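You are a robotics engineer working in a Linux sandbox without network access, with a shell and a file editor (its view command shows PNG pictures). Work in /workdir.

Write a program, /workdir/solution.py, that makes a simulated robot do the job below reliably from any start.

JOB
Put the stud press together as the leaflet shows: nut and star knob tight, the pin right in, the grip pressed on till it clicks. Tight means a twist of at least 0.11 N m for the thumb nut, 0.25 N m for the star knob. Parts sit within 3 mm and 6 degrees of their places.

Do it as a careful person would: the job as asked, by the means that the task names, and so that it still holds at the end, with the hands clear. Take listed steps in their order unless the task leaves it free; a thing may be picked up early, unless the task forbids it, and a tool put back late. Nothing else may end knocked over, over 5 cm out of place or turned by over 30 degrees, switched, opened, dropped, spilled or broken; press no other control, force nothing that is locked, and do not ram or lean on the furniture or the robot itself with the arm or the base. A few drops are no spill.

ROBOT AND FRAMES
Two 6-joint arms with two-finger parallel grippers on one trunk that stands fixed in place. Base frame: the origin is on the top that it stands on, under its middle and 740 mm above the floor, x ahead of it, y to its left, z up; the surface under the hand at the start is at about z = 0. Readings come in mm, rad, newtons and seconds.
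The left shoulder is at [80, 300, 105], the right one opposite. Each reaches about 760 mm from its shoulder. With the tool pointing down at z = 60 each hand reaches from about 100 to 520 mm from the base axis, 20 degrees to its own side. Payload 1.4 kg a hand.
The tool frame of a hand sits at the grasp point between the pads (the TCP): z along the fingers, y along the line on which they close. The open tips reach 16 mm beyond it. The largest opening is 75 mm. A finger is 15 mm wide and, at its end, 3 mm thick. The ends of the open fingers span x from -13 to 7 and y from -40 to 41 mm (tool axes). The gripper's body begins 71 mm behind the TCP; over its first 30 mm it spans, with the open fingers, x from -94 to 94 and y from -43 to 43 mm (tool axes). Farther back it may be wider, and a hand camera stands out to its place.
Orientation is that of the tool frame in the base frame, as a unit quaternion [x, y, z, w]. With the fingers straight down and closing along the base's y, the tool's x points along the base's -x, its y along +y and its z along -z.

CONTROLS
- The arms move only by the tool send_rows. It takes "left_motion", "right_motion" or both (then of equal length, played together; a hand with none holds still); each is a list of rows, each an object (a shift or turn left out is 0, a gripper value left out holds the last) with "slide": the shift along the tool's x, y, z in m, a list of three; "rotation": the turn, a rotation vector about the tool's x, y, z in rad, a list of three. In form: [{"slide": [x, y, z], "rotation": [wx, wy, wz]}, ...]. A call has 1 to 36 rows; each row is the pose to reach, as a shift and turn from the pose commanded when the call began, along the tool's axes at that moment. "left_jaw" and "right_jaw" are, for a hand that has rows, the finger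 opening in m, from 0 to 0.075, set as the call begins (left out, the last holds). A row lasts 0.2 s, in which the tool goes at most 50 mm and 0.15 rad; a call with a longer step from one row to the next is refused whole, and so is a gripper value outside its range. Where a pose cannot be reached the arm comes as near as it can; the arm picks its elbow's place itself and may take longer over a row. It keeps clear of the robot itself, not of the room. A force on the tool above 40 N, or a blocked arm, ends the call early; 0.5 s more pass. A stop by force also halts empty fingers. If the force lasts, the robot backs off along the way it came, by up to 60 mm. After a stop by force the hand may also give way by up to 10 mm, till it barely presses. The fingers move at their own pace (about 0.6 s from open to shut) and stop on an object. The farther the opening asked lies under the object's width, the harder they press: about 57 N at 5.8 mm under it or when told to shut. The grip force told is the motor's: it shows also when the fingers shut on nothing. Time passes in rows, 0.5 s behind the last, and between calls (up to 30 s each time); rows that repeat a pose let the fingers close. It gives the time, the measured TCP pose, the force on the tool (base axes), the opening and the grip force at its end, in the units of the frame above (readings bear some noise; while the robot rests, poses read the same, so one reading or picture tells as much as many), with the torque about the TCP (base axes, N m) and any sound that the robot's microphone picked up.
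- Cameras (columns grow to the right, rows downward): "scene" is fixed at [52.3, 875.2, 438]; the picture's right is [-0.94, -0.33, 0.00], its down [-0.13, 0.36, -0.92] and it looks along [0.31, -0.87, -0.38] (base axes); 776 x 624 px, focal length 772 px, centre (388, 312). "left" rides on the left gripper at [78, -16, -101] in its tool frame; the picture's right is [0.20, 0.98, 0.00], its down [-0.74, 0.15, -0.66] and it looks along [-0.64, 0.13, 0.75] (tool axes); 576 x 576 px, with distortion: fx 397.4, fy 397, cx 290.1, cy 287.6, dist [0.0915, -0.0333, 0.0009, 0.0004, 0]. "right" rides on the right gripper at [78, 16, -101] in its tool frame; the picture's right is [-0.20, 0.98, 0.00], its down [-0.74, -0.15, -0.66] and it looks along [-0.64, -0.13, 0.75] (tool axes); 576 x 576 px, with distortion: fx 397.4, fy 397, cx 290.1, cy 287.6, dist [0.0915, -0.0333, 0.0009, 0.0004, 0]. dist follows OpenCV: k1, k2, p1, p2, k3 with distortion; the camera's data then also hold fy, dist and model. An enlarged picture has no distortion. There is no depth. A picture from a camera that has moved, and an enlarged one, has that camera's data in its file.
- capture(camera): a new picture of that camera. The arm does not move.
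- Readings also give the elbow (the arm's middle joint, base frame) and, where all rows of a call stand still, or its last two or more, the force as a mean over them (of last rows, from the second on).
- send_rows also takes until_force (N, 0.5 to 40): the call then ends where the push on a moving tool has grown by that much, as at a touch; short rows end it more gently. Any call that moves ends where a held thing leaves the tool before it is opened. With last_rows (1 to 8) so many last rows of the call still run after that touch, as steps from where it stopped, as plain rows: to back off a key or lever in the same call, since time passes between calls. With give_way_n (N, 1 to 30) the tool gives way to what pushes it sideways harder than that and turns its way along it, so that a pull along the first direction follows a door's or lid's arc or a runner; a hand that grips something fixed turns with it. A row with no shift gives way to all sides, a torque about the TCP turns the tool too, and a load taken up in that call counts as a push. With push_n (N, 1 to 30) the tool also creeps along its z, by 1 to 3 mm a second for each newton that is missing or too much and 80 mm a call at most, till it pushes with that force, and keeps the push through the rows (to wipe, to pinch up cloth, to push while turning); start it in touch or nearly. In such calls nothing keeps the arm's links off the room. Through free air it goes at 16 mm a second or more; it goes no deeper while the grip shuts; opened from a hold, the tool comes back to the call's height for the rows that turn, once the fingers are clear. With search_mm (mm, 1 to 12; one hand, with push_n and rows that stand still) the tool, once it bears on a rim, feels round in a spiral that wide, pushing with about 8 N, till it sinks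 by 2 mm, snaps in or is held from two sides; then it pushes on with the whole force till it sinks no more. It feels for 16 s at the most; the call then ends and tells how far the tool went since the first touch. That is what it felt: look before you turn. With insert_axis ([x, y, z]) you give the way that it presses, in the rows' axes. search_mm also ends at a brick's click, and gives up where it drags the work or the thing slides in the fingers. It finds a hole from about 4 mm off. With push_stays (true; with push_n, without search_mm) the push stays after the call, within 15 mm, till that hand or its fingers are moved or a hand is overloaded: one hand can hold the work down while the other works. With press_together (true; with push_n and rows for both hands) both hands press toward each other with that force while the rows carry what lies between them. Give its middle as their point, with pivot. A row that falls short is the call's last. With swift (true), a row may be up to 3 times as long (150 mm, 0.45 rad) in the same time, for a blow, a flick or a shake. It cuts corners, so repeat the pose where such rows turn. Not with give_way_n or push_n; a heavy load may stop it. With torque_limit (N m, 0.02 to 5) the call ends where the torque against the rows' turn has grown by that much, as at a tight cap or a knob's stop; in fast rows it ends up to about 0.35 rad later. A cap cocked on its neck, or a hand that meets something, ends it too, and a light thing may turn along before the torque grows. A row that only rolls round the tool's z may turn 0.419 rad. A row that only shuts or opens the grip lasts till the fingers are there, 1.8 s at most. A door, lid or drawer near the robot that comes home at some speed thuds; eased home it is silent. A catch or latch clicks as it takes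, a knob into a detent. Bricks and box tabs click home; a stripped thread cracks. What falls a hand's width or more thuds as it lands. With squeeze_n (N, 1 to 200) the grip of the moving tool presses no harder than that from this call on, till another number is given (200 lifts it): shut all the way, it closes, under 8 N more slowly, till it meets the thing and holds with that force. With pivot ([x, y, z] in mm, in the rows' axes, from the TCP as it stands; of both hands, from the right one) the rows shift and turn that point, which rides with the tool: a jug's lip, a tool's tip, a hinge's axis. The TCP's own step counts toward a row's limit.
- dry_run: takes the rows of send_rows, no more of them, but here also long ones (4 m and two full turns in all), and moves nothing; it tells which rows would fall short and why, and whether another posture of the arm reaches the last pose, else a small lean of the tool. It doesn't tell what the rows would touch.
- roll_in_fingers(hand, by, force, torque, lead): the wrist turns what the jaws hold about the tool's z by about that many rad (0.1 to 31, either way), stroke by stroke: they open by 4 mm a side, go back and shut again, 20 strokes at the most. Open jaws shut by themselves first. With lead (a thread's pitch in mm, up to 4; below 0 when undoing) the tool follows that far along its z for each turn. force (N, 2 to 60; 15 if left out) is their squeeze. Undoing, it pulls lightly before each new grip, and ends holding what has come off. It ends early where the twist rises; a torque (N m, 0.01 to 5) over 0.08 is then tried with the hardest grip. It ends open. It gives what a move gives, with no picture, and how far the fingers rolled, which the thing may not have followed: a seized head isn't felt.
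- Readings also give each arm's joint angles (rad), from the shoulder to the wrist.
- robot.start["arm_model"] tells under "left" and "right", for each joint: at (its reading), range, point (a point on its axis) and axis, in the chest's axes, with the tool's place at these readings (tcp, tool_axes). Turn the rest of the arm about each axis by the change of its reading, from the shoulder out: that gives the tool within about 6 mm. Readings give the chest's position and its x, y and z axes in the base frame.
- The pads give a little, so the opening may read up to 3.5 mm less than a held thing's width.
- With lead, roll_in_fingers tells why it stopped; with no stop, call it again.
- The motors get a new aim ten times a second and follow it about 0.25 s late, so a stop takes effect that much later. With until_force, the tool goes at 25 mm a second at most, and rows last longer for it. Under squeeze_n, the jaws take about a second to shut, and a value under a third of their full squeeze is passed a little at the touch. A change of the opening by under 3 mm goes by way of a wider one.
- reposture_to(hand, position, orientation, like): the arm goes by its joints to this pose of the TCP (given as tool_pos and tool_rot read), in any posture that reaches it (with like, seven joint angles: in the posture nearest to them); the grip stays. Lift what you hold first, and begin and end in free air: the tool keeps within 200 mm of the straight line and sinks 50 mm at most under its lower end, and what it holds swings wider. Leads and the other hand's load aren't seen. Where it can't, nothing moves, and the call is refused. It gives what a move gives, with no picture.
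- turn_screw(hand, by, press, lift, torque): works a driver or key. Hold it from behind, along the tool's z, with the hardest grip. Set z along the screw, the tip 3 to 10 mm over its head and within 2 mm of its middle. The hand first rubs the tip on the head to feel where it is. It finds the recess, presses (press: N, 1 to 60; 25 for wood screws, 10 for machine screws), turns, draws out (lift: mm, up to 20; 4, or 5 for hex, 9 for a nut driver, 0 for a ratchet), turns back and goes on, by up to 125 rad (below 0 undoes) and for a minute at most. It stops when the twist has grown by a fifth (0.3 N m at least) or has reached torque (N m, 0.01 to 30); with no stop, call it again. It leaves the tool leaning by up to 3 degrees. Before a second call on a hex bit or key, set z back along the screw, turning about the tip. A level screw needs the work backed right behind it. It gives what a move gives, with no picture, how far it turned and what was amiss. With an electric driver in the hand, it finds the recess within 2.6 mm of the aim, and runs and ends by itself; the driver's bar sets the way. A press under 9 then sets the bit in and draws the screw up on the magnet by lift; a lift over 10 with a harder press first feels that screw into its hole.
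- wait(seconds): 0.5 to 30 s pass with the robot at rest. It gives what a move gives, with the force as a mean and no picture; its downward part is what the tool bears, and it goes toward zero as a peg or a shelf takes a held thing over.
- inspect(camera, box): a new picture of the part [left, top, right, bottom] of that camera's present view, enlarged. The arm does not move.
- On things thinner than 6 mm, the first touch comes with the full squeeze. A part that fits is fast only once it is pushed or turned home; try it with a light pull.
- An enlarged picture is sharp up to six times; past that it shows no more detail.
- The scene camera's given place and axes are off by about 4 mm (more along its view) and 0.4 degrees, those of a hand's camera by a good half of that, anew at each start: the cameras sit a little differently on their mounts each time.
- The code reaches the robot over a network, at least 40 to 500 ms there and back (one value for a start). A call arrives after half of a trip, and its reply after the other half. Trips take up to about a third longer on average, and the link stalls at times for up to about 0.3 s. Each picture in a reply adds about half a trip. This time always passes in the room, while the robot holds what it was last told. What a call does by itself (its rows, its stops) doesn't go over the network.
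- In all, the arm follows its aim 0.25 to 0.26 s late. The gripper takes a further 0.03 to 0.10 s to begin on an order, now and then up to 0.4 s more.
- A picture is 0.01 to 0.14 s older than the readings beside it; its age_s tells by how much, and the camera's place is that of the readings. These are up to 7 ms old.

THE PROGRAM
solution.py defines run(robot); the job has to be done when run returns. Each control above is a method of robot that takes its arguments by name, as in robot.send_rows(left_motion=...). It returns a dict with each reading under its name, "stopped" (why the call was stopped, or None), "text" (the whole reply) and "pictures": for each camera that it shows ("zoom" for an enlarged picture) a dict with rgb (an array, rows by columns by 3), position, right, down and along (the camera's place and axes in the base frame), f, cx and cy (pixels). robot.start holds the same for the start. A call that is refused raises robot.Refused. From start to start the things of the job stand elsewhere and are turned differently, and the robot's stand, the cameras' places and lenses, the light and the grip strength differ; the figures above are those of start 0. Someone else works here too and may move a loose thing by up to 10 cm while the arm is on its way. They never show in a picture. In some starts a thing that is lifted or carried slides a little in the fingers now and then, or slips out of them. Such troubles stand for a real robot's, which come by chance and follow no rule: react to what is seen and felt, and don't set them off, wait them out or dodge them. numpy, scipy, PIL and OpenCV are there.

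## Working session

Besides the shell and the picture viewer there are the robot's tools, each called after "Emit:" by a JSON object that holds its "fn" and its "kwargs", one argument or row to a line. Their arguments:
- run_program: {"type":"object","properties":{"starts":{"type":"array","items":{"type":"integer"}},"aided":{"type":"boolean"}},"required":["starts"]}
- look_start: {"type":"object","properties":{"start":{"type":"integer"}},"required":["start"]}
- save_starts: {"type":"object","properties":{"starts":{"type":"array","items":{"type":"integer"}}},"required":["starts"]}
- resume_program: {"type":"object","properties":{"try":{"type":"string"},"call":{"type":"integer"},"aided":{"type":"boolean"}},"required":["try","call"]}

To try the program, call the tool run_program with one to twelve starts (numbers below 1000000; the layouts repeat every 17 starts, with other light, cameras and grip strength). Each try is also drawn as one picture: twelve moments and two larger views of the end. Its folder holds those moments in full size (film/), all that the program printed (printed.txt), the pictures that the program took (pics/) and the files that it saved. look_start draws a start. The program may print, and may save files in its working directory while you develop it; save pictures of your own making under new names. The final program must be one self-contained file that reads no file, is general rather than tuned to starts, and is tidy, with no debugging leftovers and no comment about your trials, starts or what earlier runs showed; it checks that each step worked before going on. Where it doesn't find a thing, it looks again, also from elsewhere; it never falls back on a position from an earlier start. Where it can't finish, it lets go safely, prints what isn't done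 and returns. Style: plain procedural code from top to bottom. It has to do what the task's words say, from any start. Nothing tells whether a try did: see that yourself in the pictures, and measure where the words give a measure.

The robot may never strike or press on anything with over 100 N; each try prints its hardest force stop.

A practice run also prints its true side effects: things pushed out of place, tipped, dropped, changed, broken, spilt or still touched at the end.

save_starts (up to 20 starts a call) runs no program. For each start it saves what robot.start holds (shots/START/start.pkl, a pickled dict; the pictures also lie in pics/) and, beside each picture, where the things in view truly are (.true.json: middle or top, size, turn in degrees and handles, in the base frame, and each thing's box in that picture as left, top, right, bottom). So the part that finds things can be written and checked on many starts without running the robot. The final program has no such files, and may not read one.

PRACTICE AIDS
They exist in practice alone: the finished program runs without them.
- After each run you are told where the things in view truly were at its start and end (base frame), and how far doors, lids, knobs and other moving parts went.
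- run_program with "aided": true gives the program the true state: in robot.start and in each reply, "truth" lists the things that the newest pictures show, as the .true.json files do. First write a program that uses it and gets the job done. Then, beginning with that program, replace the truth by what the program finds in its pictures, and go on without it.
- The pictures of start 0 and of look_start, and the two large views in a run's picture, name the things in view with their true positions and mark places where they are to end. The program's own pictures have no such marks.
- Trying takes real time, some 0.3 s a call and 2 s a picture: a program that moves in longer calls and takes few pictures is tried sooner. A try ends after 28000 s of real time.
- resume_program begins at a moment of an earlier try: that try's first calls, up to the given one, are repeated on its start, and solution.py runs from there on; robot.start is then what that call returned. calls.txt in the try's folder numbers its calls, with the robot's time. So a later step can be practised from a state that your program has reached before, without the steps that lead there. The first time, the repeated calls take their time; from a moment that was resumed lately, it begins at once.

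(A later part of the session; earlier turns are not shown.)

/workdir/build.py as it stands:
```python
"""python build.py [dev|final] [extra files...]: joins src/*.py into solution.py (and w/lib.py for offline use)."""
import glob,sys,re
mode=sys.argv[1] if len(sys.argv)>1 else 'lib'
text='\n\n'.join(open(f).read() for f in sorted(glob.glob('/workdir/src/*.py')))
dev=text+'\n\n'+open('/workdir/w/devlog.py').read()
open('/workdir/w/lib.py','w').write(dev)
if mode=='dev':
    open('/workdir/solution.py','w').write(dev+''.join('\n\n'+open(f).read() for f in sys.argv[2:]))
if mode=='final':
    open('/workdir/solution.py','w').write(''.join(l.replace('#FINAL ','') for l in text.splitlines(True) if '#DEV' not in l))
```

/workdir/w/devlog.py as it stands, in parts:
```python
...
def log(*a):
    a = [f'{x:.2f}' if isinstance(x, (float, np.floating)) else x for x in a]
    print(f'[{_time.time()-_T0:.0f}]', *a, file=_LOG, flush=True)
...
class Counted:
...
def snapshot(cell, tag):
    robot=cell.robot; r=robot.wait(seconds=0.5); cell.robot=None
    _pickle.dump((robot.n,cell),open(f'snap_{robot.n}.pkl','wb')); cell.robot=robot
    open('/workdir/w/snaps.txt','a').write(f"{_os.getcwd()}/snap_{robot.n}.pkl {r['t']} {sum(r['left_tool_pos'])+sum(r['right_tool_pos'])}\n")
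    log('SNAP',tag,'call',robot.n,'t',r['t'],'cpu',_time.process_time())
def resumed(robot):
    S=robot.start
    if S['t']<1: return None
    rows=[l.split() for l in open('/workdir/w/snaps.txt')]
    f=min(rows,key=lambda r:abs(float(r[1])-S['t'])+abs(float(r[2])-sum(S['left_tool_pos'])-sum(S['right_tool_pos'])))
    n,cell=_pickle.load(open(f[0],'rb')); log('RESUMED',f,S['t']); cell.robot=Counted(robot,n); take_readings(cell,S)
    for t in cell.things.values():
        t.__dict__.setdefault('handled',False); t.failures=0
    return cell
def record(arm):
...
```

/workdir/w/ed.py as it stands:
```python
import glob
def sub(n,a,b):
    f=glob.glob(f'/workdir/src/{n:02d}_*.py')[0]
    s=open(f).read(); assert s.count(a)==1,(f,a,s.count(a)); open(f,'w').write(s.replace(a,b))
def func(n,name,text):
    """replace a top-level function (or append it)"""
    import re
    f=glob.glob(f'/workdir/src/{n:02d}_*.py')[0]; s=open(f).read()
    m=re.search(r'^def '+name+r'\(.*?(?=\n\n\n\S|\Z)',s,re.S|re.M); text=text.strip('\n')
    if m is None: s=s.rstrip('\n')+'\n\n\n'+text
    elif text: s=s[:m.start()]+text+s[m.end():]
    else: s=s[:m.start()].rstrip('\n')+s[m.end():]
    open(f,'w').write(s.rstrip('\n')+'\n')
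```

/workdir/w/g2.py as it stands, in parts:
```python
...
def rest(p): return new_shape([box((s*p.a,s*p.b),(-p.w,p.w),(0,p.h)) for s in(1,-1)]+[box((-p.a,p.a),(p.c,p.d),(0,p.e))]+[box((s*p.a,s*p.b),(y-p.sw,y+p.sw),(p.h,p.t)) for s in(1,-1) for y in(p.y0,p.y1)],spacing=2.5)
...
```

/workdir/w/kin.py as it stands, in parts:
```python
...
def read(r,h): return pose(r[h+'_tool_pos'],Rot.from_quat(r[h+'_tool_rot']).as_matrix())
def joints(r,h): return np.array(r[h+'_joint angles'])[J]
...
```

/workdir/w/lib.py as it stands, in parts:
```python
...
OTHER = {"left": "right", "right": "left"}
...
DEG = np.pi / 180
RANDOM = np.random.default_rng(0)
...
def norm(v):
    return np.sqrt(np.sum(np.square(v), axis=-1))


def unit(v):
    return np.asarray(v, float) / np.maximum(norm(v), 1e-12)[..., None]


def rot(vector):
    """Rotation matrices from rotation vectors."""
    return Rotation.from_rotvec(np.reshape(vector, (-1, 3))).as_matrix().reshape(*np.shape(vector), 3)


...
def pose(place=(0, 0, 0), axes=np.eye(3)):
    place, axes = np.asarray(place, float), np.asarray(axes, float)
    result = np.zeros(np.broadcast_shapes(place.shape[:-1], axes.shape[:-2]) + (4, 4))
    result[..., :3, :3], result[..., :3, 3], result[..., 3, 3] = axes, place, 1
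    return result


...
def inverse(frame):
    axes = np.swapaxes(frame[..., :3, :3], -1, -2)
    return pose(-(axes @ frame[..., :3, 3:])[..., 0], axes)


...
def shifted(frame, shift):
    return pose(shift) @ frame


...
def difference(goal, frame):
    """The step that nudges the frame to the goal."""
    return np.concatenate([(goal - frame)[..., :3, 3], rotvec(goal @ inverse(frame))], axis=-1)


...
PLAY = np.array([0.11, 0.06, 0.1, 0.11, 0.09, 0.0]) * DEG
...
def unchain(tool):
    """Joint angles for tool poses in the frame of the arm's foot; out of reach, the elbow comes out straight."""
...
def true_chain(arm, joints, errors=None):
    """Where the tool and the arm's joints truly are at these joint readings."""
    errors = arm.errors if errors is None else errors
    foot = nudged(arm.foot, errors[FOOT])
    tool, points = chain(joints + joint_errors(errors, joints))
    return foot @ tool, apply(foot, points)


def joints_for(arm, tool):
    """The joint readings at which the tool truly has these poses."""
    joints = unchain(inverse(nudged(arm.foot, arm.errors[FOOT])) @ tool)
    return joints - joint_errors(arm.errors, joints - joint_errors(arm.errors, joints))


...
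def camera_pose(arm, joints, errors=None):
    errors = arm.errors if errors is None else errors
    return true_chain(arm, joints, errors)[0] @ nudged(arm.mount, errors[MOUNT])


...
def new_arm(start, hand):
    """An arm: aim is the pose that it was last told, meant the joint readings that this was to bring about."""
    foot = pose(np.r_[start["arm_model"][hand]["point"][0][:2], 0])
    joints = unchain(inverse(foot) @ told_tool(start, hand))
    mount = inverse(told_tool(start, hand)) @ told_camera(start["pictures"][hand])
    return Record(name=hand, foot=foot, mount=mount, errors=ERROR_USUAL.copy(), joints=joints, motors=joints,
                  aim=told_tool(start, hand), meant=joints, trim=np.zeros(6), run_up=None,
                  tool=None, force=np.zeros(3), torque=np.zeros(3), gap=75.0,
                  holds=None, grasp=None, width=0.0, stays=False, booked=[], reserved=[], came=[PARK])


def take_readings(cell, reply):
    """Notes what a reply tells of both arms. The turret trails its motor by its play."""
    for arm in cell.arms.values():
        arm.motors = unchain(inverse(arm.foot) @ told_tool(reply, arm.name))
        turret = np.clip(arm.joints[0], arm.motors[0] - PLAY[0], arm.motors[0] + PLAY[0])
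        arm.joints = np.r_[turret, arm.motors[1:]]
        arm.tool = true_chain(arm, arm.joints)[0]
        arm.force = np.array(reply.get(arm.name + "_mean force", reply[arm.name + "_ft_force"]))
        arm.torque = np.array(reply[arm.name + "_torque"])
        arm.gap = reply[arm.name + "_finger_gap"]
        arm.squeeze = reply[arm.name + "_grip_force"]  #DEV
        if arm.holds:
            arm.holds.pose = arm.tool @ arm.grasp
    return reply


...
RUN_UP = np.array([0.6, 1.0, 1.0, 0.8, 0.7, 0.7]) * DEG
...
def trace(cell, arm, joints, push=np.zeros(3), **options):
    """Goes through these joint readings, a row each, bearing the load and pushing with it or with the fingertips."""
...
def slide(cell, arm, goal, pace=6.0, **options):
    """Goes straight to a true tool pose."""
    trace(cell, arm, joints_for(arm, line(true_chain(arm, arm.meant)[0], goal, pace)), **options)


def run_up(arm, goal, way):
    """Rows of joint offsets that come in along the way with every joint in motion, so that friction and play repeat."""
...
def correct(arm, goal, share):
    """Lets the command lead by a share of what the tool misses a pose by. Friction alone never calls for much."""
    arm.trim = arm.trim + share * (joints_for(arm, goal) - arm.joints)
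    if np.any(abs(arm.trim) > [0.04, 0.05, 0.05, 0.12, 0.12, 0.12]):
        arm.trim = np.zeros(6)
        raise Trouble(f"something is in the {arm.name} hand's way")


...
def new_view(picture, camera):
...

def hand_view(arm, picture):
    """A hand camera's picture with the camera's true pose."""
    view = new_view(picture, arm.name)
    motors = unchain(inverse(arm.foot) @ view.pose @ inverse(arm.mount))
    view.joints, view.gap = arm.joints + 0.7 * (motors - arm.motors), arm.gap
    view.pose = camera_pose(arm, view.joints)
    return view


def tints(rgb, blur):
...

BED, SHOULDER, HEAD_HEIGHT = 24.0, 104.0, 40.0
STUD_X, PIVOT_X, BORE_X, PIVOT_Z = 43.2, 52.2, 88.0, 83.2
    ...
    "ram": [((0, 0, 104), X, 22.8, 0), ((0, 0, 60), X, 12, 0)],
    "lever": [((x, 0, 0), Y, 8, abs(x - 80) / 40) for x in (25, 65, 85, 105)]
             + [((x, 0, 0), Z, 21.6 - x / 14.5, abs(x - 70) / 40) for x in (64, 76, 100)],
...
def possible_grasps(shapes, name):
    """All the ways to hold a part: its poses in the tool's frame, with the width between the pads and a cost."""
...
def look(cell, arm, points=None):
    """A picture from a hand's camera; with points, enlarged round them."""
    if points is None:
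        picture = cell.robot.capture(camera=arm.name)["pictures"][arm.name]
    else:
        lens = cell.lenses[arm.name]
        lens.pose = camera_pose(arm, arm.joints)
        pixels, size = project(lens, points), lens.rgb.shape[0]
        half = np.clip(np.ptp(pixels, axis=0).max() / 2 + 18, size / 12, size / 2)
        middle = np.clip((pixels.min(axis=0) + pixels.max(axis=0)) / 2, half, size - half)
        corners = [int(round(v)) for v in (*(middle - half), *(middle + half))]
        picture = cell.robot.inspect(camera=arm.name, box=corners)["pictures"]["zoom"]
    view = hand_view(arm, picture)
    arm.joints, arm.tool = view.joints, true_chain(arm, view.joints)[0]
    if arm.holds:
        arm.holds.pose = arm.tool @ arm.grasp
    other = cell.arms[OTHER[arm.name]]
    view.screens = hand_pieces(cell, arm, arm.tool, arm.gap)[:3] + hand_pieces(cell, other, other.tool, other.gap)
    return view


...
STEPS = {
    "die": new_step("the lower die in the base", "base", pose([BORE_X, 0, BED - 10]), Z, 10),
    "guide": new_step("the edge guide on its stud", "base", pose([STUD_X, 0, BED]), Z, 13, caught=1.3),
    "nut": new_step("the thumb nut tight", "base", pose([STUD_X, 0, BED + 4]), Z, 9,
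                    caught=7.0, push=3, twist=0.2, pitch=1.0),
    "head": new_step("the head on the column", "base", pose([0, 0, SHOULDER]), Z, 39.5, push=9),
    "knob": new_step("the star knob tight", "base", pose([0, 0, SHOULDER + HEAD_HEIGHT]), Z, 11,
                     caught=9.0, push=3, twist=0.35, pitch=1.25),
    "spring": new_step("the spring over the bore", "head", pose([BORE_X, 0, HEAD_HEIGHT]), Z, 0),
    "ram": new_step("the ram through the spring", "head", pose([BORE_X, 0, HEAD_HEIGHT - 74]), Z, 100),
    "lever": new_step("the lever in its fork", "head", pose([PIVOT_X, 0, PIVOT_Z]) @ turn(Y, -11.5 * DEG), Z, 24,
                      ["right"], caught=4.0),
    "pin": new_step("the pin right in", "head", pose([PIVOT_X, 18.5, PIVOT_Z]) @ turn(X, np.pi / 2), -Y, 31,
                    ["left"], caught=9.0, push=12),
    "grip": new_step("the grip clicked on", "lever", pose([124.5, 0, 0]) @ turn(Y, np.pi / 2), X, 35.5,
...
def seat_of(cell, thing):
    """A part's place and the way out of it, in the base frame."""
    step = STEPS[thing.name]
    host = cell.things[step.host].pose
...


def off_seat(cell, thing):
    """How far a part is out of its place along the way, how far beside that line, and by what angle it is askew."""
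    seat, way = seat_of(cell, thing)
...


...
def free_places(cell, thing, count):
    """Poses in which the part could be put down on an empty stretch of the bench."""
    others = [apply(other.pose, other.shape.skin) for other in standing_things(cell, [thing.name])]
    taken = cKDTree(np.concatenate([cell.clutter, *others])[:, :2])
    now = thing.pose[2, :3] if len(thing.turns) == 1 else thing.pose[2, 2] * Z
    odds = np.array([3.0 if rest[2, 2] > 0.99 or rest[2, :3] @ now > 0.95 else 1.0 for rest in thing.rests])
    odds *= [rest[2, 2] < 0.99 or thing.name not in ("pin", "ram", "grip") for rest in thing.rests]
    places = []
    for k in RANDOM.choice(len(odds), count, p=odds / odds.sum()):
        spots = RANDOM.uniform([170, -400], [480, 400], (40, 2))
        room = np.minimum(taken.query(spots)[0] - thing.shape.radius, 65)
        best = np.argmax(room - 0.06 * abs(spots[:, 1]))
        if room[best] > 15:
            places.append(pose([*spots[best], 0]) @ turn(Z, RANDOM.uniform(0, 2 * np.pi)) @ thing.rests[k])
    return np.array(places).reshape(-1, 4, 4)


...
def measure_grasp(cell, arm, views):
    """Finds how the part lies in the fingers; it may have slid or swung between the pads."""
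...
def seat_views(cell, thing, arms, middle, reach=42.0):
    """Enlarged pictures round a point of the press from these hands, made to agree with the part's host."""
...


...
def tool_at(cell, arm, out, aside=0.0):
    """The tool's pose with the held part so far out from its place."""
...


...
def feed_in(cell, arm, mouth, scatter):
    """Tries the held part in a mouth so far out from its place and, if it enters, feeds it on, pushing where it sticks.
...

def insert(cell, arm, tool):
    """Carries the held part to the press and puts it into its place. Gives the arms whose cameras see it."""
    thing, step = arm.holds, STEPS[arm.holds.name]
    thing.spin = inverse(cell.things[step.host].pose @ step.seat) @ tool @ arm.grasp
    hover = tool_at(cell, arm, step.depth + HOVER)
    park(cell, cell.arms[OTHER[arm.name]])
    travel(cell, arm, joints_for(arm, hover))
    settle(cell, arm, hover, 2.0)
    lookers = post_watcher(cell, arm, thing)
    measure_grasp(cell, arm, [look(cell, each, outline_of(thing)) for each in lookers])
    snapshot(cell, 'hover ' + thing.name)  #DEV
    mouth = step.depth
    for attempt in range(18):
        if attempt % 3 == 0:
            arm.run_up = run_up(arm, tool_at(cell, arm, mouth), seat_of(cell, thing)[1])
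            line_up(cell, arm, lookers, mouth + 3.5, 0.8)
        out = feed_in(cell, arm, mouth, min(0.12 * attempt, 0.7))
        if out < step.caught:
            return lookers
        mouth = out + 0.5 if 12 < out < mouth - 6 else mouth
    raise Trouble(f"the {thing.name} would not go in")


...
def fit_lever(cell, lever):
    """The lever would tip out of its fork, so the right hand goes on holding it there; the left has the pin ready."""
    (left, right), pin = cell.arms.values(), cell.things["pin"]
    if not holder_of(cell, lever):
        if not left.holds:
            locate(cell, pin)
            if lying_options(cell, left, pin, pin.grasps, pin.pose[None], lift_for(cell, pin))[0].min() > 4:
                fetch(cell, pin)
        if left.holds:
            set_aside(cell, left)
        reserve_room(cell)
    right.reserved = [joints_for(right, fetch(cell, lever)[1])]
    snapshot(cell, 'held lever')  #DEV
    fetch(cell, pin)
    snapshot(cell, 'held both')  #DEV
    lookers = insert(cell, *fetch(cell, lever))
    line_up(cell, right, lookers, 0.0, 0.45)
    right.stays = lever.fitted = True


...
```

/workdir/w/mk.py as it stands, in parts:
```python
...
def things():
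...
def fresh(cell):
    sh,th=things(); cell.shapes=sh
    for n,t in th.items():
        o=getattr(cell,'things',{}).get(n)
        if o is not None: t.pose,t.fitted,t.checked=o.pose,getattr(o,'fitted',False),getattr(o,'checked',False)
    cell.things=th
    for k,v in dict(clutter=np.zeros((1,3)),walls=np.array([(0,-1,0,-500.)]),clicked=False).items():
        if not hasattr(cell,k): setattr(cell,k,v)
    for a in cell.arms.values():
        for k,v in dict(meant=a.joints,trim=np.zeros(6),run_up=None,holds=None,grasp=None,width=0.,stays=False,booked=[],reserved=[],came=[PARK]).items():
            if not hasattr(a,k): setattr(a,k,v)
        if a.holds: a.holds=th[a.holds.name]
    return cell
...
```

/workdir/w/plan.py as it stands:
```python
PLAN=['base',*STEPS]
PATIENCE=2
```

```bash
cd /workdir && cat > /tmp/e4.py <<'EOF'
import sys; sys.path.insert(0,'/workdir/w')
from ed import *
sub(2,'trim=np.zeros(6), run_up=None,','trim=np.zeros(6), bias=np.zeros(6), run_up=None,')
sub(2,'''        turret = np.clip(arm.joints[0], arm.motors[0] - PLAY[0], arm.motors[0] + PLAY[0])
        arm.joints = np.r_[turret, arm.motors[1:]]
        arm.tool = true_chain(arm, arm.joints)[0]
''','''        turret, *rest = arm.motors + arm.bias
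        note_joints(arm, np.r_[np.clip(arm.joints[0], turret - PLAY[0], turret + PLAY[0]), rest])
''')
sub(2,'''        if arm.holds:
            arm.holds.pose = arm.tool @ arm.grasp
    return reply''','''    return reply''')
sub(2,'''def take_readings(''','''def note_joints(arm, joints):
    arm.joints, arm.tool = joints, true_chain(arm, joints)[0]
    if arm.holds:
        arm.holds.pose = arm.tool @ arm.grasp


def take_readings(''')
func(4,'hand_view','''
def hand_view(arm, picture):
    """A hand camera's picture with the camera's true pose. The camera's told place also tells the readings' bias."""
    view = new_view(picture, arm.name)
    bias = 0.75 * (unchain(inverse(arm.foot) @ view.pose @ inverse(arm.mount)) - arm.motors)
    note_joints(arm, arm.joints + bias - arm.bias)
    arm.bias, view.joints, view.gap, view.pose = bias, arm.joints, arm.gap, camera_pose(arm, arm.joints)
    return view
''')
sub(10,'''    view = hand_view(arm, picture)
    arm.joints, arm.tool = view.joints, true_chain(arm, view.joints)[0]
    if arm.holds:
        arm.holds.pose = arm.tool @ arm.grasp
    other = cell.arms[OTHER[arm.name]]
''','''    view, other = hand_view(arm, picture), cell.arms[OTHER[arm.name]]
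''')
sub(6,'24.0, 104.0, 40.0','24.0, 105.0, 40.0')
sub(6,'abs(x - 80) / 40','abs(x - 68) / 35')
sub(11,'Z, 39.5, push=9)','Z, 38.5, push=9)')
sub(11,'''Z, 11,
                     caught=9.0,''','''Z, 10,
                     caught=8.2,''')
sub(11,'["right"], caught=4.0)','["right"], caught=4.0, push=1.5)')
sub(11,'''    odds *= [rest[2, 2] < 0.99 or thing.name not in ("pin", "ram", "grip") for rest in thing.rests]
''','')
func(13,'line_up','''
def line_up(cell, arm, lookers, out, within, free):
    """Runs the held part up to so far out from its place till the cameras see it come there, but for the free direction."""
    for attempt in range(7):
        trace(cell, arm, joints_for(arm, tool_at(cell, arm, out)) + arm.run_up)
        measure_grasp(cell, arm, seat_views(cell, arm.holds, lookers, arm.holds.pose[:3, 3]))
        miss = difference(tool_at(cell, arm, out) @ arm.grasp, arm.holds.pose)
        log('   line', miss / [1, 1, 1, DEG, DEG, DEG])  #DEV
        correct(arm, tool_at(cell, arm, out), 0.7 if attempt else 1.0)
        if attempt and norm(np.cross(miss[:3], free)) < within and norm(miss[:3]) < 2 and norm(miss[3:]) < 1.5 * DEG:
            break


def feel_round(cell, arm, goal, way, push):
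    """Leads the soft arm round in a widening spiral, so that a part that bears on a rim slips into the hole."""
    across = unit(np.cross(way, RANDOM.normal(size=3)))
    shifts = rot(np.outer(np.arange(30) * 0.7, way)) @ across * np.r_[np.linspace(1.5, 5 + push, 27), 3, 1.5, 0][:, None]
    trace(cell, arm, joints_for(arm, shifted(goal, shifts)), -push * way)
''')
func(13,'feed_in','')
sub(13,'''def insert(''','''def feed_in(cell, arm, lookers, mouth):
    """Tries the held part in a mouth so far out from its place and, if it enters, feeds it on, pushing where it sticks.

    Gives how far it is still out.
    """
    thing, step, (seat, way) = arm.holds, STEPS[arm.holds.name], seat_of(cell, arm.holds)
    trace(cell, arm, joints_for(arm, tool_at(cell, arm, max(mouth - 4.5, -1.0))) + arm.run_up)
    pushes = [push for push in (0, 0, 1.5, 3, 6, 9, 13, 18, 24, 30) if push <= step.push]
    before, stuck = mouth, 0
    while True:
        if thing.name == "lever":
            measure_grasp(cell, arm, seat_views(cell, thing, lookers, thing.pose[:3, 3]))
        out = off_seat(cell, thing)[0]
        log('   feed', pushes[stuck], out, difference(thing.pose, seat) / [1, 1, 1, DEG, DEG, DEG], arm.force)  #DEV
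        stuck = max(stuck - 2, 0) if out < before - 2.3 else stuck + 1
        home = out < (step.caught if step.twist else 0.8) and (cell.clicked or thing.name != "grip")
        if home or stuck >= (len(pushes) if out < mouth - 2.3 else 1 if mouth in (0, 100) else 3):
            return out
        goal, before = tool_at(cell, arm, max(out - (4 if stuck else 8), -2.0)), min(out, before)
        if stuck and pushes[stuck] < 5:
            feel_round(cell, arm, goal, way, pushes[stuck])
        else:
            slide(cell, arm, goal, 2.5, push=-pushes[stuck] * way)


def insert(''')
sub(13,'''    for attempt in range(18):
        if attempt % 3 == 0:
            arm.run_up = run_up(arm, tool_at(cell, arm, mouth), seat_of(cell, thing)[1])
            line_up(cell, arm, lookers, mouth + 3.5, 0.8)
        out = feed_in(cell, arm, mouth, min(0.12 * attempt, 0.7))
''','''    for _ in range(6):
        arm.run_up = run_up(arm, tool_at(cell, arm, mouth), way)
        line_up(cell, arm, lookers, mouth + 3.5, 0.8, way)
        out = feed_in(cell, arm, lookers, mouth)
''')
sub(13,'    mouth = step.depth\n','    mouth, way = step.depth, seat_of(cell, thing)[1]\n')
sub(13,'line_up(cell, right, lookers, 0.0, 0.45)','line_up(cell, right, lookers, 0.0, 0.5, seat_of(cell, pin)[1])')
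sub(11,'caught=9.0, push=12','caught=9.0, push=13')
EOF
python3 /tmp/e4.py
python3 - <<'EOF'
s=open('/workdir/w/devlog.py').read()
s=s.replace("cell.robot=Counted(robot,n); take","cell.robot=Counted(robot,n)\n    for a in cell.arms.values(): a.__dict__.setdefault('bias',np.zeros(6))\n    for t in cell.things.values(): t.grasps=possible_grasps(cell.shapes,t.name); t.pairs=None\n    take")
s=s.replace("'cpu',_time.process_time())\n","'cpu',_time.process_time())\n    if tag in HOOKS: HOOKS.pop(tag)(cell)\nHOOKS={}\n")
open('/workdir/w/devlog.py','w').write(s)
EOF
cat > w/exp1.py <<'EOF'
def _exp(cell):
    arm=cell.arms['right']; th=arm.holds; goal=tool_at(cell,arm,40); q=joints_for(arm,goal); ru=run_up(arm,goal,Z)
    def rep(tag):
        look(cell,arm); log('EXP',tag,difference(th.pose,goal@arm.grasp)/[1,1,1,DEG,DEG,DEG],(arm.joints-q)/DEG)
    for k in range(6):
        trace(cell,arm,q+ru); rep('runup')
    slow=np.r_[ru[:5],np.outer([.75,.55,.4,.28,.18,.1,.04,0],ru[4])]
    for k in range(6):
        trace(cell,arm,q+slow); rep('slow')
    for k in range(6):
        a=np.repeat(np.linspace(.7,.15,14)*(-1.)**np.arange(14),2)
        trace(cell,arm,q+np.r_[[RUN_UP*RANDOM.normal(size=6)]*2,np.outer(a,RUN_UP)]); rep('dither2')
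    for k in range(6):
        a=np.linspace(1.2,.15,20)*(-1.)**np.arange(20)
        trace(cell,arm,q+np.r_[[RUN_UP*RANDOM.normal(size=6)]*2,np.outer(a,RUN_UP*[1,1,-1,1,1,1])]); rep('dither1')
HOOKS['hover lever']=_exp
EOF
python3 build.py dev w/plan.py w/exp1.py; cd w; sed -i 's/dict(meant=a.joints,/dict(bias=np.zeros(6),meant=a.joints,/' mk.py; timeout 500 python3 mock.py 0 2>&1 | tail -8
```

```text
The press is put together.
LAYOUT 0 unfitted [] calls 447 pics 189 t 1486 cpu 120
```

Emit:
{"fn": "resume_program", "kwargs": {
  "try": "013_start0",
  "call": 693
}}

```text
start 0: the program ran to its end; ended at 2945 s after 414 calls; force stops 3, the hardest at 47 N; side effects: press grip is still touched; picture: runs/014_start0/film.png
truly, at the start (base frame, mm): lower die middle [425.0, 359.0, 37.0], turned -81.0 degrees; edge guide middle [337.0, 425.0, 10.0], turned -94.0 degrees; press head middle [447.0, -68.0, 48.0], turned -49.0 degrees; return spring middle [338.0, 317.0, 13.0], turned -55.0 degrees; press ram middle [432.0, 314.0, 58.0], turned -81.0 degrees; press lever middle [257.0, -181.0, 16.0], turned 9.0 degrees; pivot pin middle [469.0, 104.0, 22.0], turned -27.0 degrees; thumb nut middle [336.0, 230.0, 12.0], turned 84.0 degrees; star knob middle [219.0, 165.0, 13.0], turned 68.0 degrees; lever grip middle [312.0, -162.0, 23.0], turned 9.0 degrees; parts block middle [432.0, 314.0, 18.0], turned -81.0 degrees; lever rest middle [283.0, -167.0, 9.0], turned -81.0 degrees; press leaflet middle [630.0, 71.0, 133.0], turned -91.0 degrees
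truly, at the end (base frame, mm): lower die middle [350.0, 52.0, 25.0], turned 155.0 degrees; edge guide middle [350.0, 94.0, 34.0], turned -92.0 degrees; press head middle [348.0, 98.0, 153.0], turned -93.0 degrees; return spring middle [347.0, 52.0, 158.0], turned 60.0 degrees; press ram middle [346.0, 52.0, 125.0], turned -32.0 degrees; press lever middle [338.0, 14.0, 201.0], turned -89.0 degrees; pivot pin middle [341.0, 88.0, 189.0], turned -94.0 degrees; thumb nut middle [350.0, 97.0, 40.0], turned -56.0 degrees; star knob middle [349.0, 141.0, 157.0], turned 128.0 degrees; lever grip middle [325.0, -73.0, 220.0], turned -160.0 degrees; lever rest middle [283.0, -167.0, 9.0], turned -81.0 degrees; parts block middle [432.0, 313.0, 18.0], turned -81.0 degrees; press leaflet middle [630.0, 71.0, 133.0], turned -91.0 degrees; letter s type middle [375.0, 583.0, 24.0], turned -90.0 degrees; letter l type middle [280.0, 625.0, 24.0], turned -90.0 degrees; type stick middle [280.0, 625.0, 9.0], turned -90.0 degrees
Trouble: something is in the left hand's way
Trouble: the grip does not sit right
Trouble: the right arm met something: stopped in row 26 (right hand): the arm was blocked; the commanded pose is now the measured one
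Trouble: there is no place to put the grip down
Trouble: there is no place to put the grip down
Trouble: there is no place to put the grip down
Trouble: there is no place to put the grip down
Trouble: there is no place to put the grip down
Trouble: there is no place to put the grip down
Trouble: the right arm met something: stopped in row 11 (right hand): the force on the tool passed its limit at 46 N (the readings are from after the stop); the commanded pose is now the measured one
Trouble: the right arm met something: stopped in row 8 (right hand): the force on the tool passed its limit at 47 N (the readings are from after the stop); the commanded pose is now the measured one
Trouble: the right arm met something: stopped in row 7 (right hand): the force on the tool passed its limit at 46 N (the readings are from after the stop); the commanded pose is now the measured one
Not done: the grip clicked on.
```

```bash
cd /workdir; X='settle\|anchor' W=140 w/L 014_start0 'RESUMED' 'xxxx' | head -150
```

```text
[395] RESUMED ['/workdir/runs/013_start0/snap_693.pkl', '1927.8', '1099.6'] 1927.80
[398] SNAP before lever call 694 t 1930.60 cpu 2.13
[407] close pin 2 match 0.81 [-0.09 -0.03 -0.43 0.02 -0.01 -3.41] [454.56 98.34 -0.46]
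[413] reserve [inf, 2.9, 3.6, 4.2, 4.1, 4.9, 4.3, 5.7, 4.7]
[439] close lever 2 match 0.70 [-0.79 0.04 -1.28 -0.01 -0.01 -0.03] [226.35 -112.58 14.43]
[439] plan lever 7.64 pick_up left 0
[446] hover lever left match 0.59 371.09 [0.4 -1.31 0.01 -0. -0. 0.14]
[450] shut 17.00 of 17.19 57.10 [-0.37 -0.13 0.83 0.16 -0.46 0.22]
[455] grasp lever 1 match 0.78 [1.2 -0.64 -0.8 -0.02 0.13 -0.08] gap 17.00
[455] plan lever 5.58 hand_over left 0
[462] grasp lever 1 match 0.75 [0.02 -0.23 -0.45 -0.02 0.35 -0.04] gap 17.00
[471] hover lever right match 0.73 454.76 [-0.22 -0.64 0.08 -0.51 -0.27 -0.37]
[476] shut 16.20 of 14.70 57.10 [-0.55 -0.18 -0.27 0.04 -0.04 0.21]
[482] grasp lever 2 match 0.76 [0.49 -0.73 1.57 0.43 0.64 0.15] gap 16.20
[482] plan lever 0.21 None right 0
[483] SNAP held lever call 744 t 2060.20 cpu 24.64
[484] plan pin 3.54 pick_up left 0
[492] hover pin left match 0.83 135.50 [-0.39 0.17 -0. 0. 0. -0.05]
[498] shut 13.30 of 15 56.80 [-0.57 0.9 0.8 -0.01 0.21 -0.25]
[502] grasp pin 1 match 0.82 [-2.5 -0.45 2.1 0.06 -0.33 -0.02] gap 13.30
[502] plan pin 0.74 None left 0
[503] SNAP held both call 758 t 2092.00 cpu 26.28
[503] plan lever 1.61 None right 0
[521] grasp lever 2 match 0.70 [1.59 0.98 1.32 0.26 1.19 -0.83] gap 16.20
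[522] SNAP hover lever call 766 t 2113.30 cpu 27.40
[526] EXP runup [0.65 0.03 -1.23 -0.53 -0.02 0.25] [-0.33 0.14 -0.29 0.5 -0.53 -0.42]
[529] EXP runup [0.89 -0.22 -0.39 -0.45 -0.36 0.27] [-0.4 0.09 -0.11 0.07 -0.58 -0.67]
[533] EXP runup [-0.1 -0.81 -0.86 -0.54 -0.2 0.34] [-0.36 -0.18 -0.07 0.48 -0.61 -0.59]
[536] EXP runup [0.13 -0.58 -1.16 -0.58 0.06 0.28] [-0.35 -0.08 -0.3 0.83 -0.58 -0.39]
[539] EXP runup [0.42 -0.7 -0.5 -0.5 -0.33 0.26] [-0.35 -0.08 -0.06 0.25 -0.51 -0.66]
[542] EXP runup [0.54 -0.33 0.04 -0.24 -0.05 0.25] [-0.38 -0.02 -0.19 0.32 -0.59 -0.28]
[546] EXP slow [0.86 -0.19 0.28 -0.31 0. 0.22] [-0.41 0.04 -0.39 0.55 -0.6 -0.28]
[549] EXP slow [0.64 -0.63 -1. -0.46 0.15 0.22] [-0.42 -0.02 -0.32 0.77 -0.62 -0.26]
[553] EXP slow [0.91 -0.71 0.11 -0.3 -0.08 -0.1] [-0.14 -0.03 -0.24 0.43 -0.01 -0.25]
[557] EXP slow [0.95 -0.3 -0.12 -0.36 0.01 0.09] [-0.3 0.06 -0.37 0.57 -0.35 -0.26]
[560] EXP slow [0.19 -0.04 0.21 -0.47 -0.23 0.31] [-0.28 -0.02 -0.3 0.48 -0.51 -0.56]
[564] EXP slow [0.22 -0.48 0.16 -0.47 -0.25 0.14] [-0.18 -0.1 -0.24 0.49 -0.24 -0.52]
[569] EXP dither2 [-0.12 1.1 -3.17 -0.51 -0.05 0.28] [-0.05 0.38 0.07 -0.13 -0.28 -0.39]
[576] EXP dither2 [-0.25 0.41 -2.36 -0.7 -0.08 0.24] [-0.05 0.15 -0.16 0.45 -0.21 -0.52]
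[582] EXP dither2 [-0.91 0.83 -1.85 -0.47 0.1 0.33] [-0.01 0.11 -0.17 0.46 -0.31 -0.24]
[588] EXP dither2 [-0.01 1.13 -0.87 -0.27 -0.19 0.26] [-0.05 0.28 -0.06 -0.18 -0.26 -0.36]
[594] EXP dither2 [-1.11 0.93 -2.52 -0.54 0.09 0.36] [0.03 0.14 -0.1 0.4 -0.29 -0.29]
[600] EXP dither2 [-0.81 0.76 -1.86 -0.49 0.17 0.52] [-0.24 0.09 -0.24 0.59 -0.73 -0.27]
[604] EXP dither1 [-0.8 0.68 -1.6 -0.36 -0.09 0.34] [-0.04 0.09 0.04 0.05 -0.34 -0.35]
[609] EXP dither1 [-1.4 0.74 -1.64 -0.48 0.01 0.51] [-0.09 -0. -0.09 0.42 -0.55 -0.37]
[614] EXP dither1 [-0.92 0.12 -3.75 -0.65 0.24 0.24] [-0.01 0.06 -0. 0.58 -0.23 -0.22]
[620] EXP dither1 [-0.68 0.52 -3.08 -0.6 0.06 0.3] [-0.04 0.15 -0.01 0.33 -0.29 -0.35]
[626] EXP dither1 [-1.58 0.9 -1.54 -0.43 -0.12 0.51] [-0.02 0.01 0.03 0.18 -0.47 -0.43]
[632] EXP dither1 [-1.07 0.73 -1.02 -0.31 -0.15 0.32] [0.05 0.03 0.04 0.04 -0.22 -0.34]
[636] grasp lever 2 match 0.82 [-1.54 2.19 -0.95 -0.13 0.1 -0.51] gap 16.20
[636] line [1.22 0.81 2.39 1.04 0.3 -0.15]
[642] grasp lever 2 match 0.81 [0.19 0.07 0.05 0.13 0.05 -0.23] gap 16.20
[642] line [-2.39 -0.19 -1.52 -0.39 0.09 0.]
[647] grasp lever 2 match 0.81 [-0.04 -0.12 0.07 0.07 -0.02 -0.07] gap 16.20
[647] line [-0.78 -0.27 -1.02 -0.36 -0.16 -0.03]
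[652] grasp lever 2 match 0.81 [0.32 -0.03 0.05 0.04 0.07 -0.02] gap 16.20
[652] line [0.03 0.29 0.3 -0.07 -0.43 -0.]
[658] grasp lever 2 match 0.81 [0.02 0.06 -0.43 -0.44 -0.27 -0.43] gap 16.20
[658] feed 0 21.99 [-1.01 -0.15 21.99 -0.37 -0.45 0.18] [0.58 -0.73 0.09]
[670] grasp lever 2 match 0.83 [1.36 0.09 1.61 0.39 1.14 0.3] gap 16.20
[670] feed 0 14.13 [0.93 0.84 14.12 0.22 -0.17 -0.87] [0.77 0.15 0.01]
[675] grasp lever 2 match 0.81 [-1.05 -0.36 -0.37 0.08 0.04 -0.04] gap 16.20
[675] feed 0 10.68 [-0.16 0.93 10.67 0.5 -0.47 -0.58] [-0.03 -0.18 0.13]
[679] grasp lever 2 match 0.83 [1.03 -0.23 0.02 -0.05 -0.17 -0.01] gap 16.20
[679] feed 0 3.84 [-0.63 0.91 3.84 0.13 -0.1 -0.05] [-0.14 0.39 -0.18]
[683] grasp lever 2 match 0.82 [-0.1 0.15 0.31 -0.01 0.03 -0.] gap 16.20
[683] feed 0 -0.71 [-0.56 0.55 -0.71 0.15 -0.13 -0.12] [-0.43 0.03 0.12]
[689] grasp lever 2 match 0.83 [-0.73 0.06 -0.26 -0.1 -0.05 0.04] gap 16.20
[689] line [0.85 -0.77 -1.38 -0.15 0.2 0.03]
[694] grasp lever 2 match 0.82 [-0.96 -0.24 -0.14 -0.01 0.01 -0.07] gap 16.20
[694] line [0.84 -0.19 -0.87 -0.07 0.02 -0.06]
[699] grasp lever 2 match 0.83 [0.35 -0.11 0.18 0.04 0.03 -0.01] gap 16.20
[699] line [0.28 0.16 0.78 -0.01 -0.11 -0.43]
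[704] grasp lever 2 match 0.83 [0.01 0.1 -0.18 0.05 -0.16 -0.03] gap 16.20
[704] line [0.93 0.35 0.48 0.1 0.04 -0.27]
[710] grasp lever 2 match 0.83 [-0.47 0.09 -0.45 -0.04 -0.15 0.] gap 16.20
[710] line [0.5 -0.3 -0.16 0.05 -0.07 -0.13]
[711] SNAP before pin call 857 t 2318.00 cpu 33.83
[712] plan pin 1.44 None left 0
[723] grasp pin 2 match 0.80 [1.35 -0.15 0.25 -0.11 0.56 0.07] gap 13.30
[725] SNAP hover pin call 863 t 2331.70 cpu 35.54
[730] grasp pin 2 match 0.79 [-1.2 -0.85 -0.41 -0. 0.06 0.02] gap 13.30
[730] line [0.95 0.52 2.63 -0.08 -0.23 0.06]
[737] grasp pin 2 match 0.79 [-0.6 0.34 0.03 -0.18 -4.02 0.1] gap 13.30
[737] line [-0.45 0.64 -3.57 0.1 -1.33 3.53]
[737] TROUBLE something is in the left hand's way
[742] SNAP before pin call 872 t 2346.00 cpu 36.40
[743] plan pin 1.28 None left 0
[750] grasp pin 2 match 0.79 [2.05 0.5 0.13 0.04 3.63 -0.03] gap 13.30
[752] SNAP hover pin call 877 t 2353.40 cpu 37.74
[757] grasp pin 2 match 0.80 [-1.36 -0.79 -0.15 0.12 0.36 -0.06] gap 13.30
[757] line [0.79 1.47 2.09 -0.04 -0.11 -0.25]
[763] grasp pin 2 match 0.81 [1.18 -0.17 -1.88 -0.22 -0.2 0.13] gap 13.30
[763] line [0.65 -2.52 -3.16 0.34 0.26 0.66]
[768] grasp pin 2 match 0.80 [-0.85 0.09 1.63 0.13 0.12 -0.07] gap 13.30
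[769] line [-2.1 2.75 0.95 0.04 -0.01 -0.29]
[775] grasp pin 2 match 0.80 [-0.04 0.13 0.21 0.04 0.1 -0.02] gap 13.30
[775] line [0.21 -1. -0.81 0.17 -0.1 -0.2]
[781] grasp pin 2 match 0.80 [0.25 -0.19 0.5 0.03 0.03 -0.01] gap 13.30
[781] line [-0.05 -0.39 0.56 -0.17 -0.1 0.22]
[784] feed 0 29.02 [-29.01 1.16 1.37 0.2 -0.33 0.16] [-8.38 2.03 -0.13]
[792] feed 0 24.68 [-24.67 0.31 -0.13 0.24 -0.14 0.17] [0.37 -1.2 -0.63]
[794] feed 0 17.23 [-17.23 -0.28 -0.49 0.29 0.02 -0.16] [-0.69 0.15 -1.28]
[796] feed 0 9.87 [-9.87 -0.56 -0.52 0.66 0.17 -0.36] [-0.94 -0.22 -0.58]
[798] feed 0 3.14 [-3.14 -0.77 -0.56 0.35 0.11 -0.57] [-0.99 0.87 -1.03]
[800] feed 0 0.07 [-0.07 -0.59 -0.41 0.27 -0.17 -0.28] [-5.03 2.02 0.55]
[810] SNAP pin in call 905 t 2408.10 cpu 39.90
[836] pressed 0.72 [0.2 0.95 0.94] False
[846] push [0.09 1.29 -0.32] [-8.63 0.97 -0.04]
[847] push [0.25 1.74 -0.53] [-16.15 0.86 -1.18]
[861] pressed 0.70 [0.25 0.82 0.41] False
[873] again lever 0.67 [0.76 0.62 0.31 3.59 -2.51 -0.07]
[874] SNAP before grip call 935 t 2512.70 cpu 55.89
[879] close grip 2 match 0.73 [0.45 -0.16 0.52 -0. -0. -0.08] [290.7 -127.52 22.97]
[884] plan grip 1.13 pick_up right 0
[890] hover grip right match 0.70 139.98 [0.46 -1.03 0. -0. -0. -0.02]
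[894] shut 21.10 of 21.40 57.00 [0.46 0.26 -0.51 0.16 -0.18 -0.12]
[898] grasp grip 1 match 0.67 [-1.09 0.07 -0.21 0.01 -0.08 0.01] gap 21.10
[898] plan grip -0.20 None right 0
[899] SNAP held grip call 952 t 2555.40 cpu 61.77
[911] grasp grip 2 match 0.73 [1.12 0.05 0.89 -0.01 1.14 -0.] gap 21.10
[913] SNAP hover grip call 960 t 2571.80 cpu 62.42
[917] lever 0.65 [0.39 -0.25 0.05 -0.17 1.86 -0.35]
[918] grasp grip 2 match 0.68 [-0.55 0.03 -0.11 -0.06 -0.4 -0.04] gap 21.10
[918] line [3.06 0.3 0.45 -0.34 1.82 -0.55]
[923] lever 0.65 [0.09 0.21 -0.02 0.03 0.61 -0.08]
[923] grasp grip 2 match 0.68 [-0.64 -0.29 -0.33 0.21 -0.51 0.15] gap 21.10
[923] line [-0.62 0.68 -1.4 0.02 -1.17 0.45]
[928] lever 0.66 [0.07 -0.03 -0.03 -0.11 0.15 0.]
[928] grasp grip 2 match 0.67 [1.08 0.22 0.63 -0.08 0.99 -0.07] gap 21.10
[929] line [-0.55 0.41 1.85 1.36 -0.54 0.38]
[934] lever 0.65 [0.03 -0.05 -0.05 0.09 0.04 -0.04]
[934] grasp grip 2 match 0.68 [0.32 -0.02 0.21 0.01 0.28 0.] gap 21.10
[935] line [-0.8 -0.2 -2.35 -0.5 -0.22 -0.01]
[940] lever 0.66 [0.02 0.13 0.03 0.1 -0.01 0.01]
[940] grasp grip 2 match 0.67 [-0.38 0.39 -0.15 -0.23 -0.3 -0.21] gap 21.10
[940] line [0.87 -0.21 0.99 -0.1 -0.52 -0.63]
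[945] lever 0.65 [-0.01 -0.05 -0.02 -0.45 0.06 0.08]
[945] grasp grip 2 match 0.65 [0.23 -0.06 0.18 0.03 0.21 0.03] gap 21.10
[945] line [-0.16 0.67 2.69 -0.21 -0.13 0.58]
[951] lever 0.65 [0.01 -0.13 -0.03 -0.25 0.03 0.04]
[951] grasp grip 2 match 0.68 [-0.27 -0.17 0.14 0.05 -0.11 0.05] gap 21.10
[951] line [-0.07 0.02 -0.87 -0.37 -0.07 0.25]
[954] feed 0 35.72 [0.42 -35.19 6.22 -0.85 -0.35 -0.49] [-1.04 -2.36 -0.84]
[963] feed 0 34.09 [2.67 -33.49 6.8 -1.15 -0.64 -0.51] [0.52 -1.5 0.34]
[974] feed 1.50 33.59 [1.27 -33.08 6.02 -1.08 -0.75 -0.79] [0.01 -3.7 0.53]
[981] lever 0.64 [0.08 0.71 -0.18 -0.51 0.06 0.63]
[981] grasp grip 2 match 0.68 [-0.06 -0.24 0.16 0.12 0.01 0.11] gap 21.10
[981] line [1.81 1.09 0.11 -0.35 0.16 0.61]
[987] lever 0.64 [0.07 0.09 -0.11 -0.15 0.11 -0.03]
```

```bash
cd /workdir && X='settle\|anchor\|grasp grip' W=130 w/L 014_start0 '\[987\]' 'xxxx' | head -90; ls runs/014_start0/*grip*.jpg | sed 's/.*start0.//' | tr '\n' ' '
```

```text
[987] lever 0.64 [0.07 0.09 -0.11 -0.15 0.11 -0.03]
[987] line [-2.19 -1.36 -1.95 0.33 0.2 -0.69]
[994] lever 0.63 [-0.07 0.07 -0.26 0.05 -0.03 -0.01]
[994] line [-0.37 -0.72 0.22 0.74 -0.08 -0.46]
[997] feed 0 36.05 [2.15 -35.52 6.17 -0.47 -0.38 -0.94] [-0.73 -2.6 -0.25]
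[1006] feed 0 36.12 [4.44 -35.64 6.01 -0.58 -0.34 -1.12] [1.57 -1.78 1.94]
[1014] feed 1.50 35.56 [3.88 -35.1 5.81 -0.57 -0.35 -0.77] [0.35 -3.01 0.85]
[1020] lever 0.64 [-0.12 -0.18 -0.1 -0.06 0.03 0.82]
[1021] line [2.05 0.09 0.6 -0.07 0.04 0.58]
[1026] lever 0.64 [0.04 -0. 0.03 -0.8 0.33 0.09]
[1027] line [-1.87 1.23 2.47 -0.32 0.24 -0.1]
[1032] lever 0.65 [-0.05 0.06 -0.06 0.36 0.04 -0.06]
[1032] line [-0.07 -2.43 -6.01 -1.27 -0.16 -1.24]
[1037] lever 0.63 [-0.07 0.13 -0.16 1.11 -0.36 -0.13]
[1037] line [-1.03 0.45 -1.18 2.22 -0.66 0.16]
[1042] lever 0.66 [-0. 0.25 -0.06 -0.23 -0.07 0.05]
[1042] line [-0.39 0.49 1.52 -0.81 0.56 0.43]
[1047] lever 0.63 [0.01 -0.29 -0.18 -0.27 -0.01 0.06]
[1047] line [0.82 0.42 2.11 -0.18 -0.14 0.12]
[1052] lever 0.64 [-0.03 -0.2 -0.04 -0.79 0.16 0.1]
[1052] line [0.59 -0.14 1.82 -0.6 0.2 -0.21]
[1055] feed 0 35.34 [1.57 -34.81 6.01 -1.31 0.16 -0.58] [-1.03 -2. -0.74]
[1063] feed 0 34.46 [3.08 -33.75 6.84 -1.52 -0.23 -0.52] [1.04 -1.85 0.63]
[1071] feed 1.50 33.73 [1.17 -33.17 6.08 -1.26 -0.26 -0.66] [-1.57 -3.06 -1.15]
[1076] lever 0.62 [0.25 0.01 0.02 -0.22 0.09 -0.06]
[1076] line [-0.57 0.42 -0.59 0.68 -0.08 -0.04]
[1081] lever 0.62 [0.08 0.02 -0.02 -0.3 0.21 -0.04]
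[1081] line [0.28 -0.35 0.9 -0.41 0.11 -0.14]
[1085] lever 0.62 [0.14 -0.18 -0.2 0.33 -0.08 -0.03]
[1086] line [-0.43 -0.7 -2.2 0.78 -0.13 0.26]
[1090] lever 0.63 [-0.06 0.08 -0.03 -0.1 -0.11 0.08]
[1090] line [-0.54 0.31 0.95 -0.58 -0.14 0.15]
[1094] lever 0.64 [0.07 0.03 -0.15 0.26 -0.1 -0.05]
[1095] line [0.46 0.26 -1.4 0.45 -0.05 -0.18]
[1099] lever 0.61 [-0.03 -0.14 -0.01 -0.57 0.1 0.05]
[1099] line [0.45 0.1 1.68 -0.95 0.22 0.03]
[1104] lever 0.63 [0.03 -0. -0.14 0.4 -0.07 -0.04]
[1104] line [0.08 -0.38 -1.94 0.98 -0.19 0.08]
[1107] feed 0 35.17 [1.27 -34.95 4.38 -0.64 -0.14 -0.46] [-0.55 -2.36 0.29]
[1115] feed 0 35.44 [3.22 -35.13 4.74 -0.84 -0.27 -0.88] [0.08 -1.43 1.33]
[1123] feed 1.50 25.70 [-3.48 -25.59 3.2 0.61 0.42 0.95] [-1.2 -0.25 -2.26]
[1126] feed 0 19.31 [-0.39 -19.53 0.59 -0.16 0.23 0.05] [-0.59 -1.12 -0.92]
[1128] feed 0 17.80 [1.26 -18.01 0.4 -0.68 -0.31 -0.78] [-0.82 -2.11 -0.43]
[1137] feed 0 14.14 [0.68 -14.2 0.92 -0.24 -0.39 -0.17] [-0.72 -0.88 -1.13]
[1140] feed 0 13.20 [2.21 -13.19 1.11 -0.55 -0.52 -0.96] [-1.34 -3.18 -0.83]
[1148] feed 0 11.19 [2.32 -11.19 0.89 -0.26 -0.08 -0.45] [0.65 -0.46 0.97]
[1158] feed 1.50 2.70 [-0.84 -2.61 0.8 0.6 -0.08 0.46] [-1.58 -0.37 -2.17]
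[1161] feed 0 2.48 [2.08 -2.48 0.11 -0.16 -0.49 -0.43] [-0.89 -2.11 -0.69]
[1170] feed 0 1.57 [2.87 -1.48 0.47 -0.06 -0.37 -0.55] [1.21 -0.64 1.24]
[1181] feed 1.50 -5.46 [1.86 5.46 -0.57 0.65 -0.19 0.42] [0.53 -0.61 -0.08]
[1182] feed 0 -4.78 [1.38 4.72 -0.84 0.53 -0.11 0.33] [0.97 1.09 -0.18]
[1191] feed 0 -3.18 [0.23 3.16 -0.44 0.35 -0.32 0.11] [-1.37 -0.5 -1.88]
[1201] feed 1.50 -5.12 [0.19 5.21 -0. 0.59 -0.09 0.27] [-0.48 -0.75 -0.82]
[1211] feed 3 -7.00 [-0.95 7.02 -0.46 0.71 -0.12 0.67] [-1.4 -1.58 -1.81]
[1213] SOUND 1058 heard: snap
[1213] feed 6 -8.94 [1.18 9.22 0.63 1.07 -0.27 0.69] [-0.24 -4.63 -1.32]
[1216] feed 9 -9.59 [0.83 9.92 0.87 1.3 -0.21 0.79] [1.18 -6.91 2.]
[1219] feed 13 -10.08 [0.94 10.47 1.08 1.34 -0.18 0.9] [-0.32 -11.01 -0.5]
[1222] feed 18 -11.02 [0.95 11.43 1.14 1.62 -0.28 0.84] [0.3 -15.83 1.17]
[1224] feed 24 -12.54 [0.73 13.07 1.69 1.76 -0.39 1.18] [0.97 -20.91 3.63]
[1226] feed 30 -14.01 [0.35 14.63 2.04 2.01 -0.25 1.43] [1.29 -26.42 5.22]
[1239] lever 0.59 [-0.49 0.07 -0.14 1.17 -0.06 1.29]
[1241] seated grip match 0.52 [-15.17 1.88 0.73] [-0.78 14.65 -4.29 0.73 0.07 0.02]
[1241] TROUBLE the grip does not sit right
[1243] SNAP before grip call 1070 t 2856.60 cpu 78.52
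[1251] close grip 2 match 0.61 [1.39 -85.7 13.66 -67.51 20.5 164.93] [340.58 -109.41 216.84]
[1256] plan grip 4.76 pick_up right 0
[1263] hover grip right match 0.70 212.57 [-0.14 -1.26 -0. -0. -0. 0.25]
[1270] shut 20.90 of 21.40 56.90 [-0.43 -0.54 1.39 -0.1 0.01 -0.02]
[1285] plan grip 1.52 None right 0
[1287] SNAP held grip call 1091 t 2910.00 cpu 85.26
[1297] SOUND 1092 heard: pop
[1297] STOP right stopped in row 26 (right hand): the arm was blocked; the commanded pose is now the measured one [6.7 -3.2 -3.] 
[1297] TROUBLE the right arm met something: stopped in row 26 (right hand): the arm was blocked; the commanded pose is now the mea
[1298] SOUND 1093 heard: snap
[1302] TROUBLE there is no place to put the grip down
[1306] TROUBLE there is no place to put the grip down
[1309] TROUBLE there is no place to put the grip down
[1313] TROUBLE there is no place to put the grip down
[1316] TROUBLE there is no place to put the grip down
[1319] TROUBLE there is no place to put the grip down
[1323] SOUND 1105 heard: pop
[1323] STOP right stopped in row 11 (right hand): the force on the tool passed its limit at 46 N (the readings are from after the 
[1323] TROUBLE the right arm met something: stopped in row 11 (right hand): the force on the tool passed its limit at 46 N (the re
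[1327] STOP right stopped in row 8 (right hand): the force on the tool passed its limit at 47 N (the readings are from after the s
[1327] TROUBLE the right arm met something: stopped in row 8 (right hand): the force on the tool passed its limit at 47 N (the rea
[1330] STOP right stopped in row 7 (right hand): the force on the tool passed its limit at 46 N (the readings are from after the s
[1330] TROUBLE the right arm met something: stopped in row 7 (right hand): the force on the tool passed its limit at 46 N (the rea
037_close_grip.jpg 038_hover_grip.jpg 039_grasp_grip.jpg 040_grasp_grip.jpg 041_grasp_grip.jpg 042_grasp_grip.jpg 043_grasp_grip.jpg 044_grasp_grip.jpg 045_grasp_grip.jpg 046_grasp_grip.jpg 047_grasp_grip.jpg 048_grasp_grip.jpg 049_grasp_grip.jpg 050_grasp_grip.jpg 051_grasp_grip.jpg 052_grasp_grip.jpg 053_grasp_grip.jpg 054_grasp_grip.jpg 055_grasp_grip.jpg 056_grasp_grip.jpg 057_grasp_grip.jpg 058_grasp_grip.jpg 059_grasp_grip.jpg 060_grasp_grip.jpg 061_grasp_grip.jpg 062_grasp_grip.jpg 063_grasp_grip.jpg 064_grasp_grip.jpg 065_seated_grip.jpg 066_close_grip.jpg 067_hover_grip.jpg 068_grasp_grip.jpg 
```

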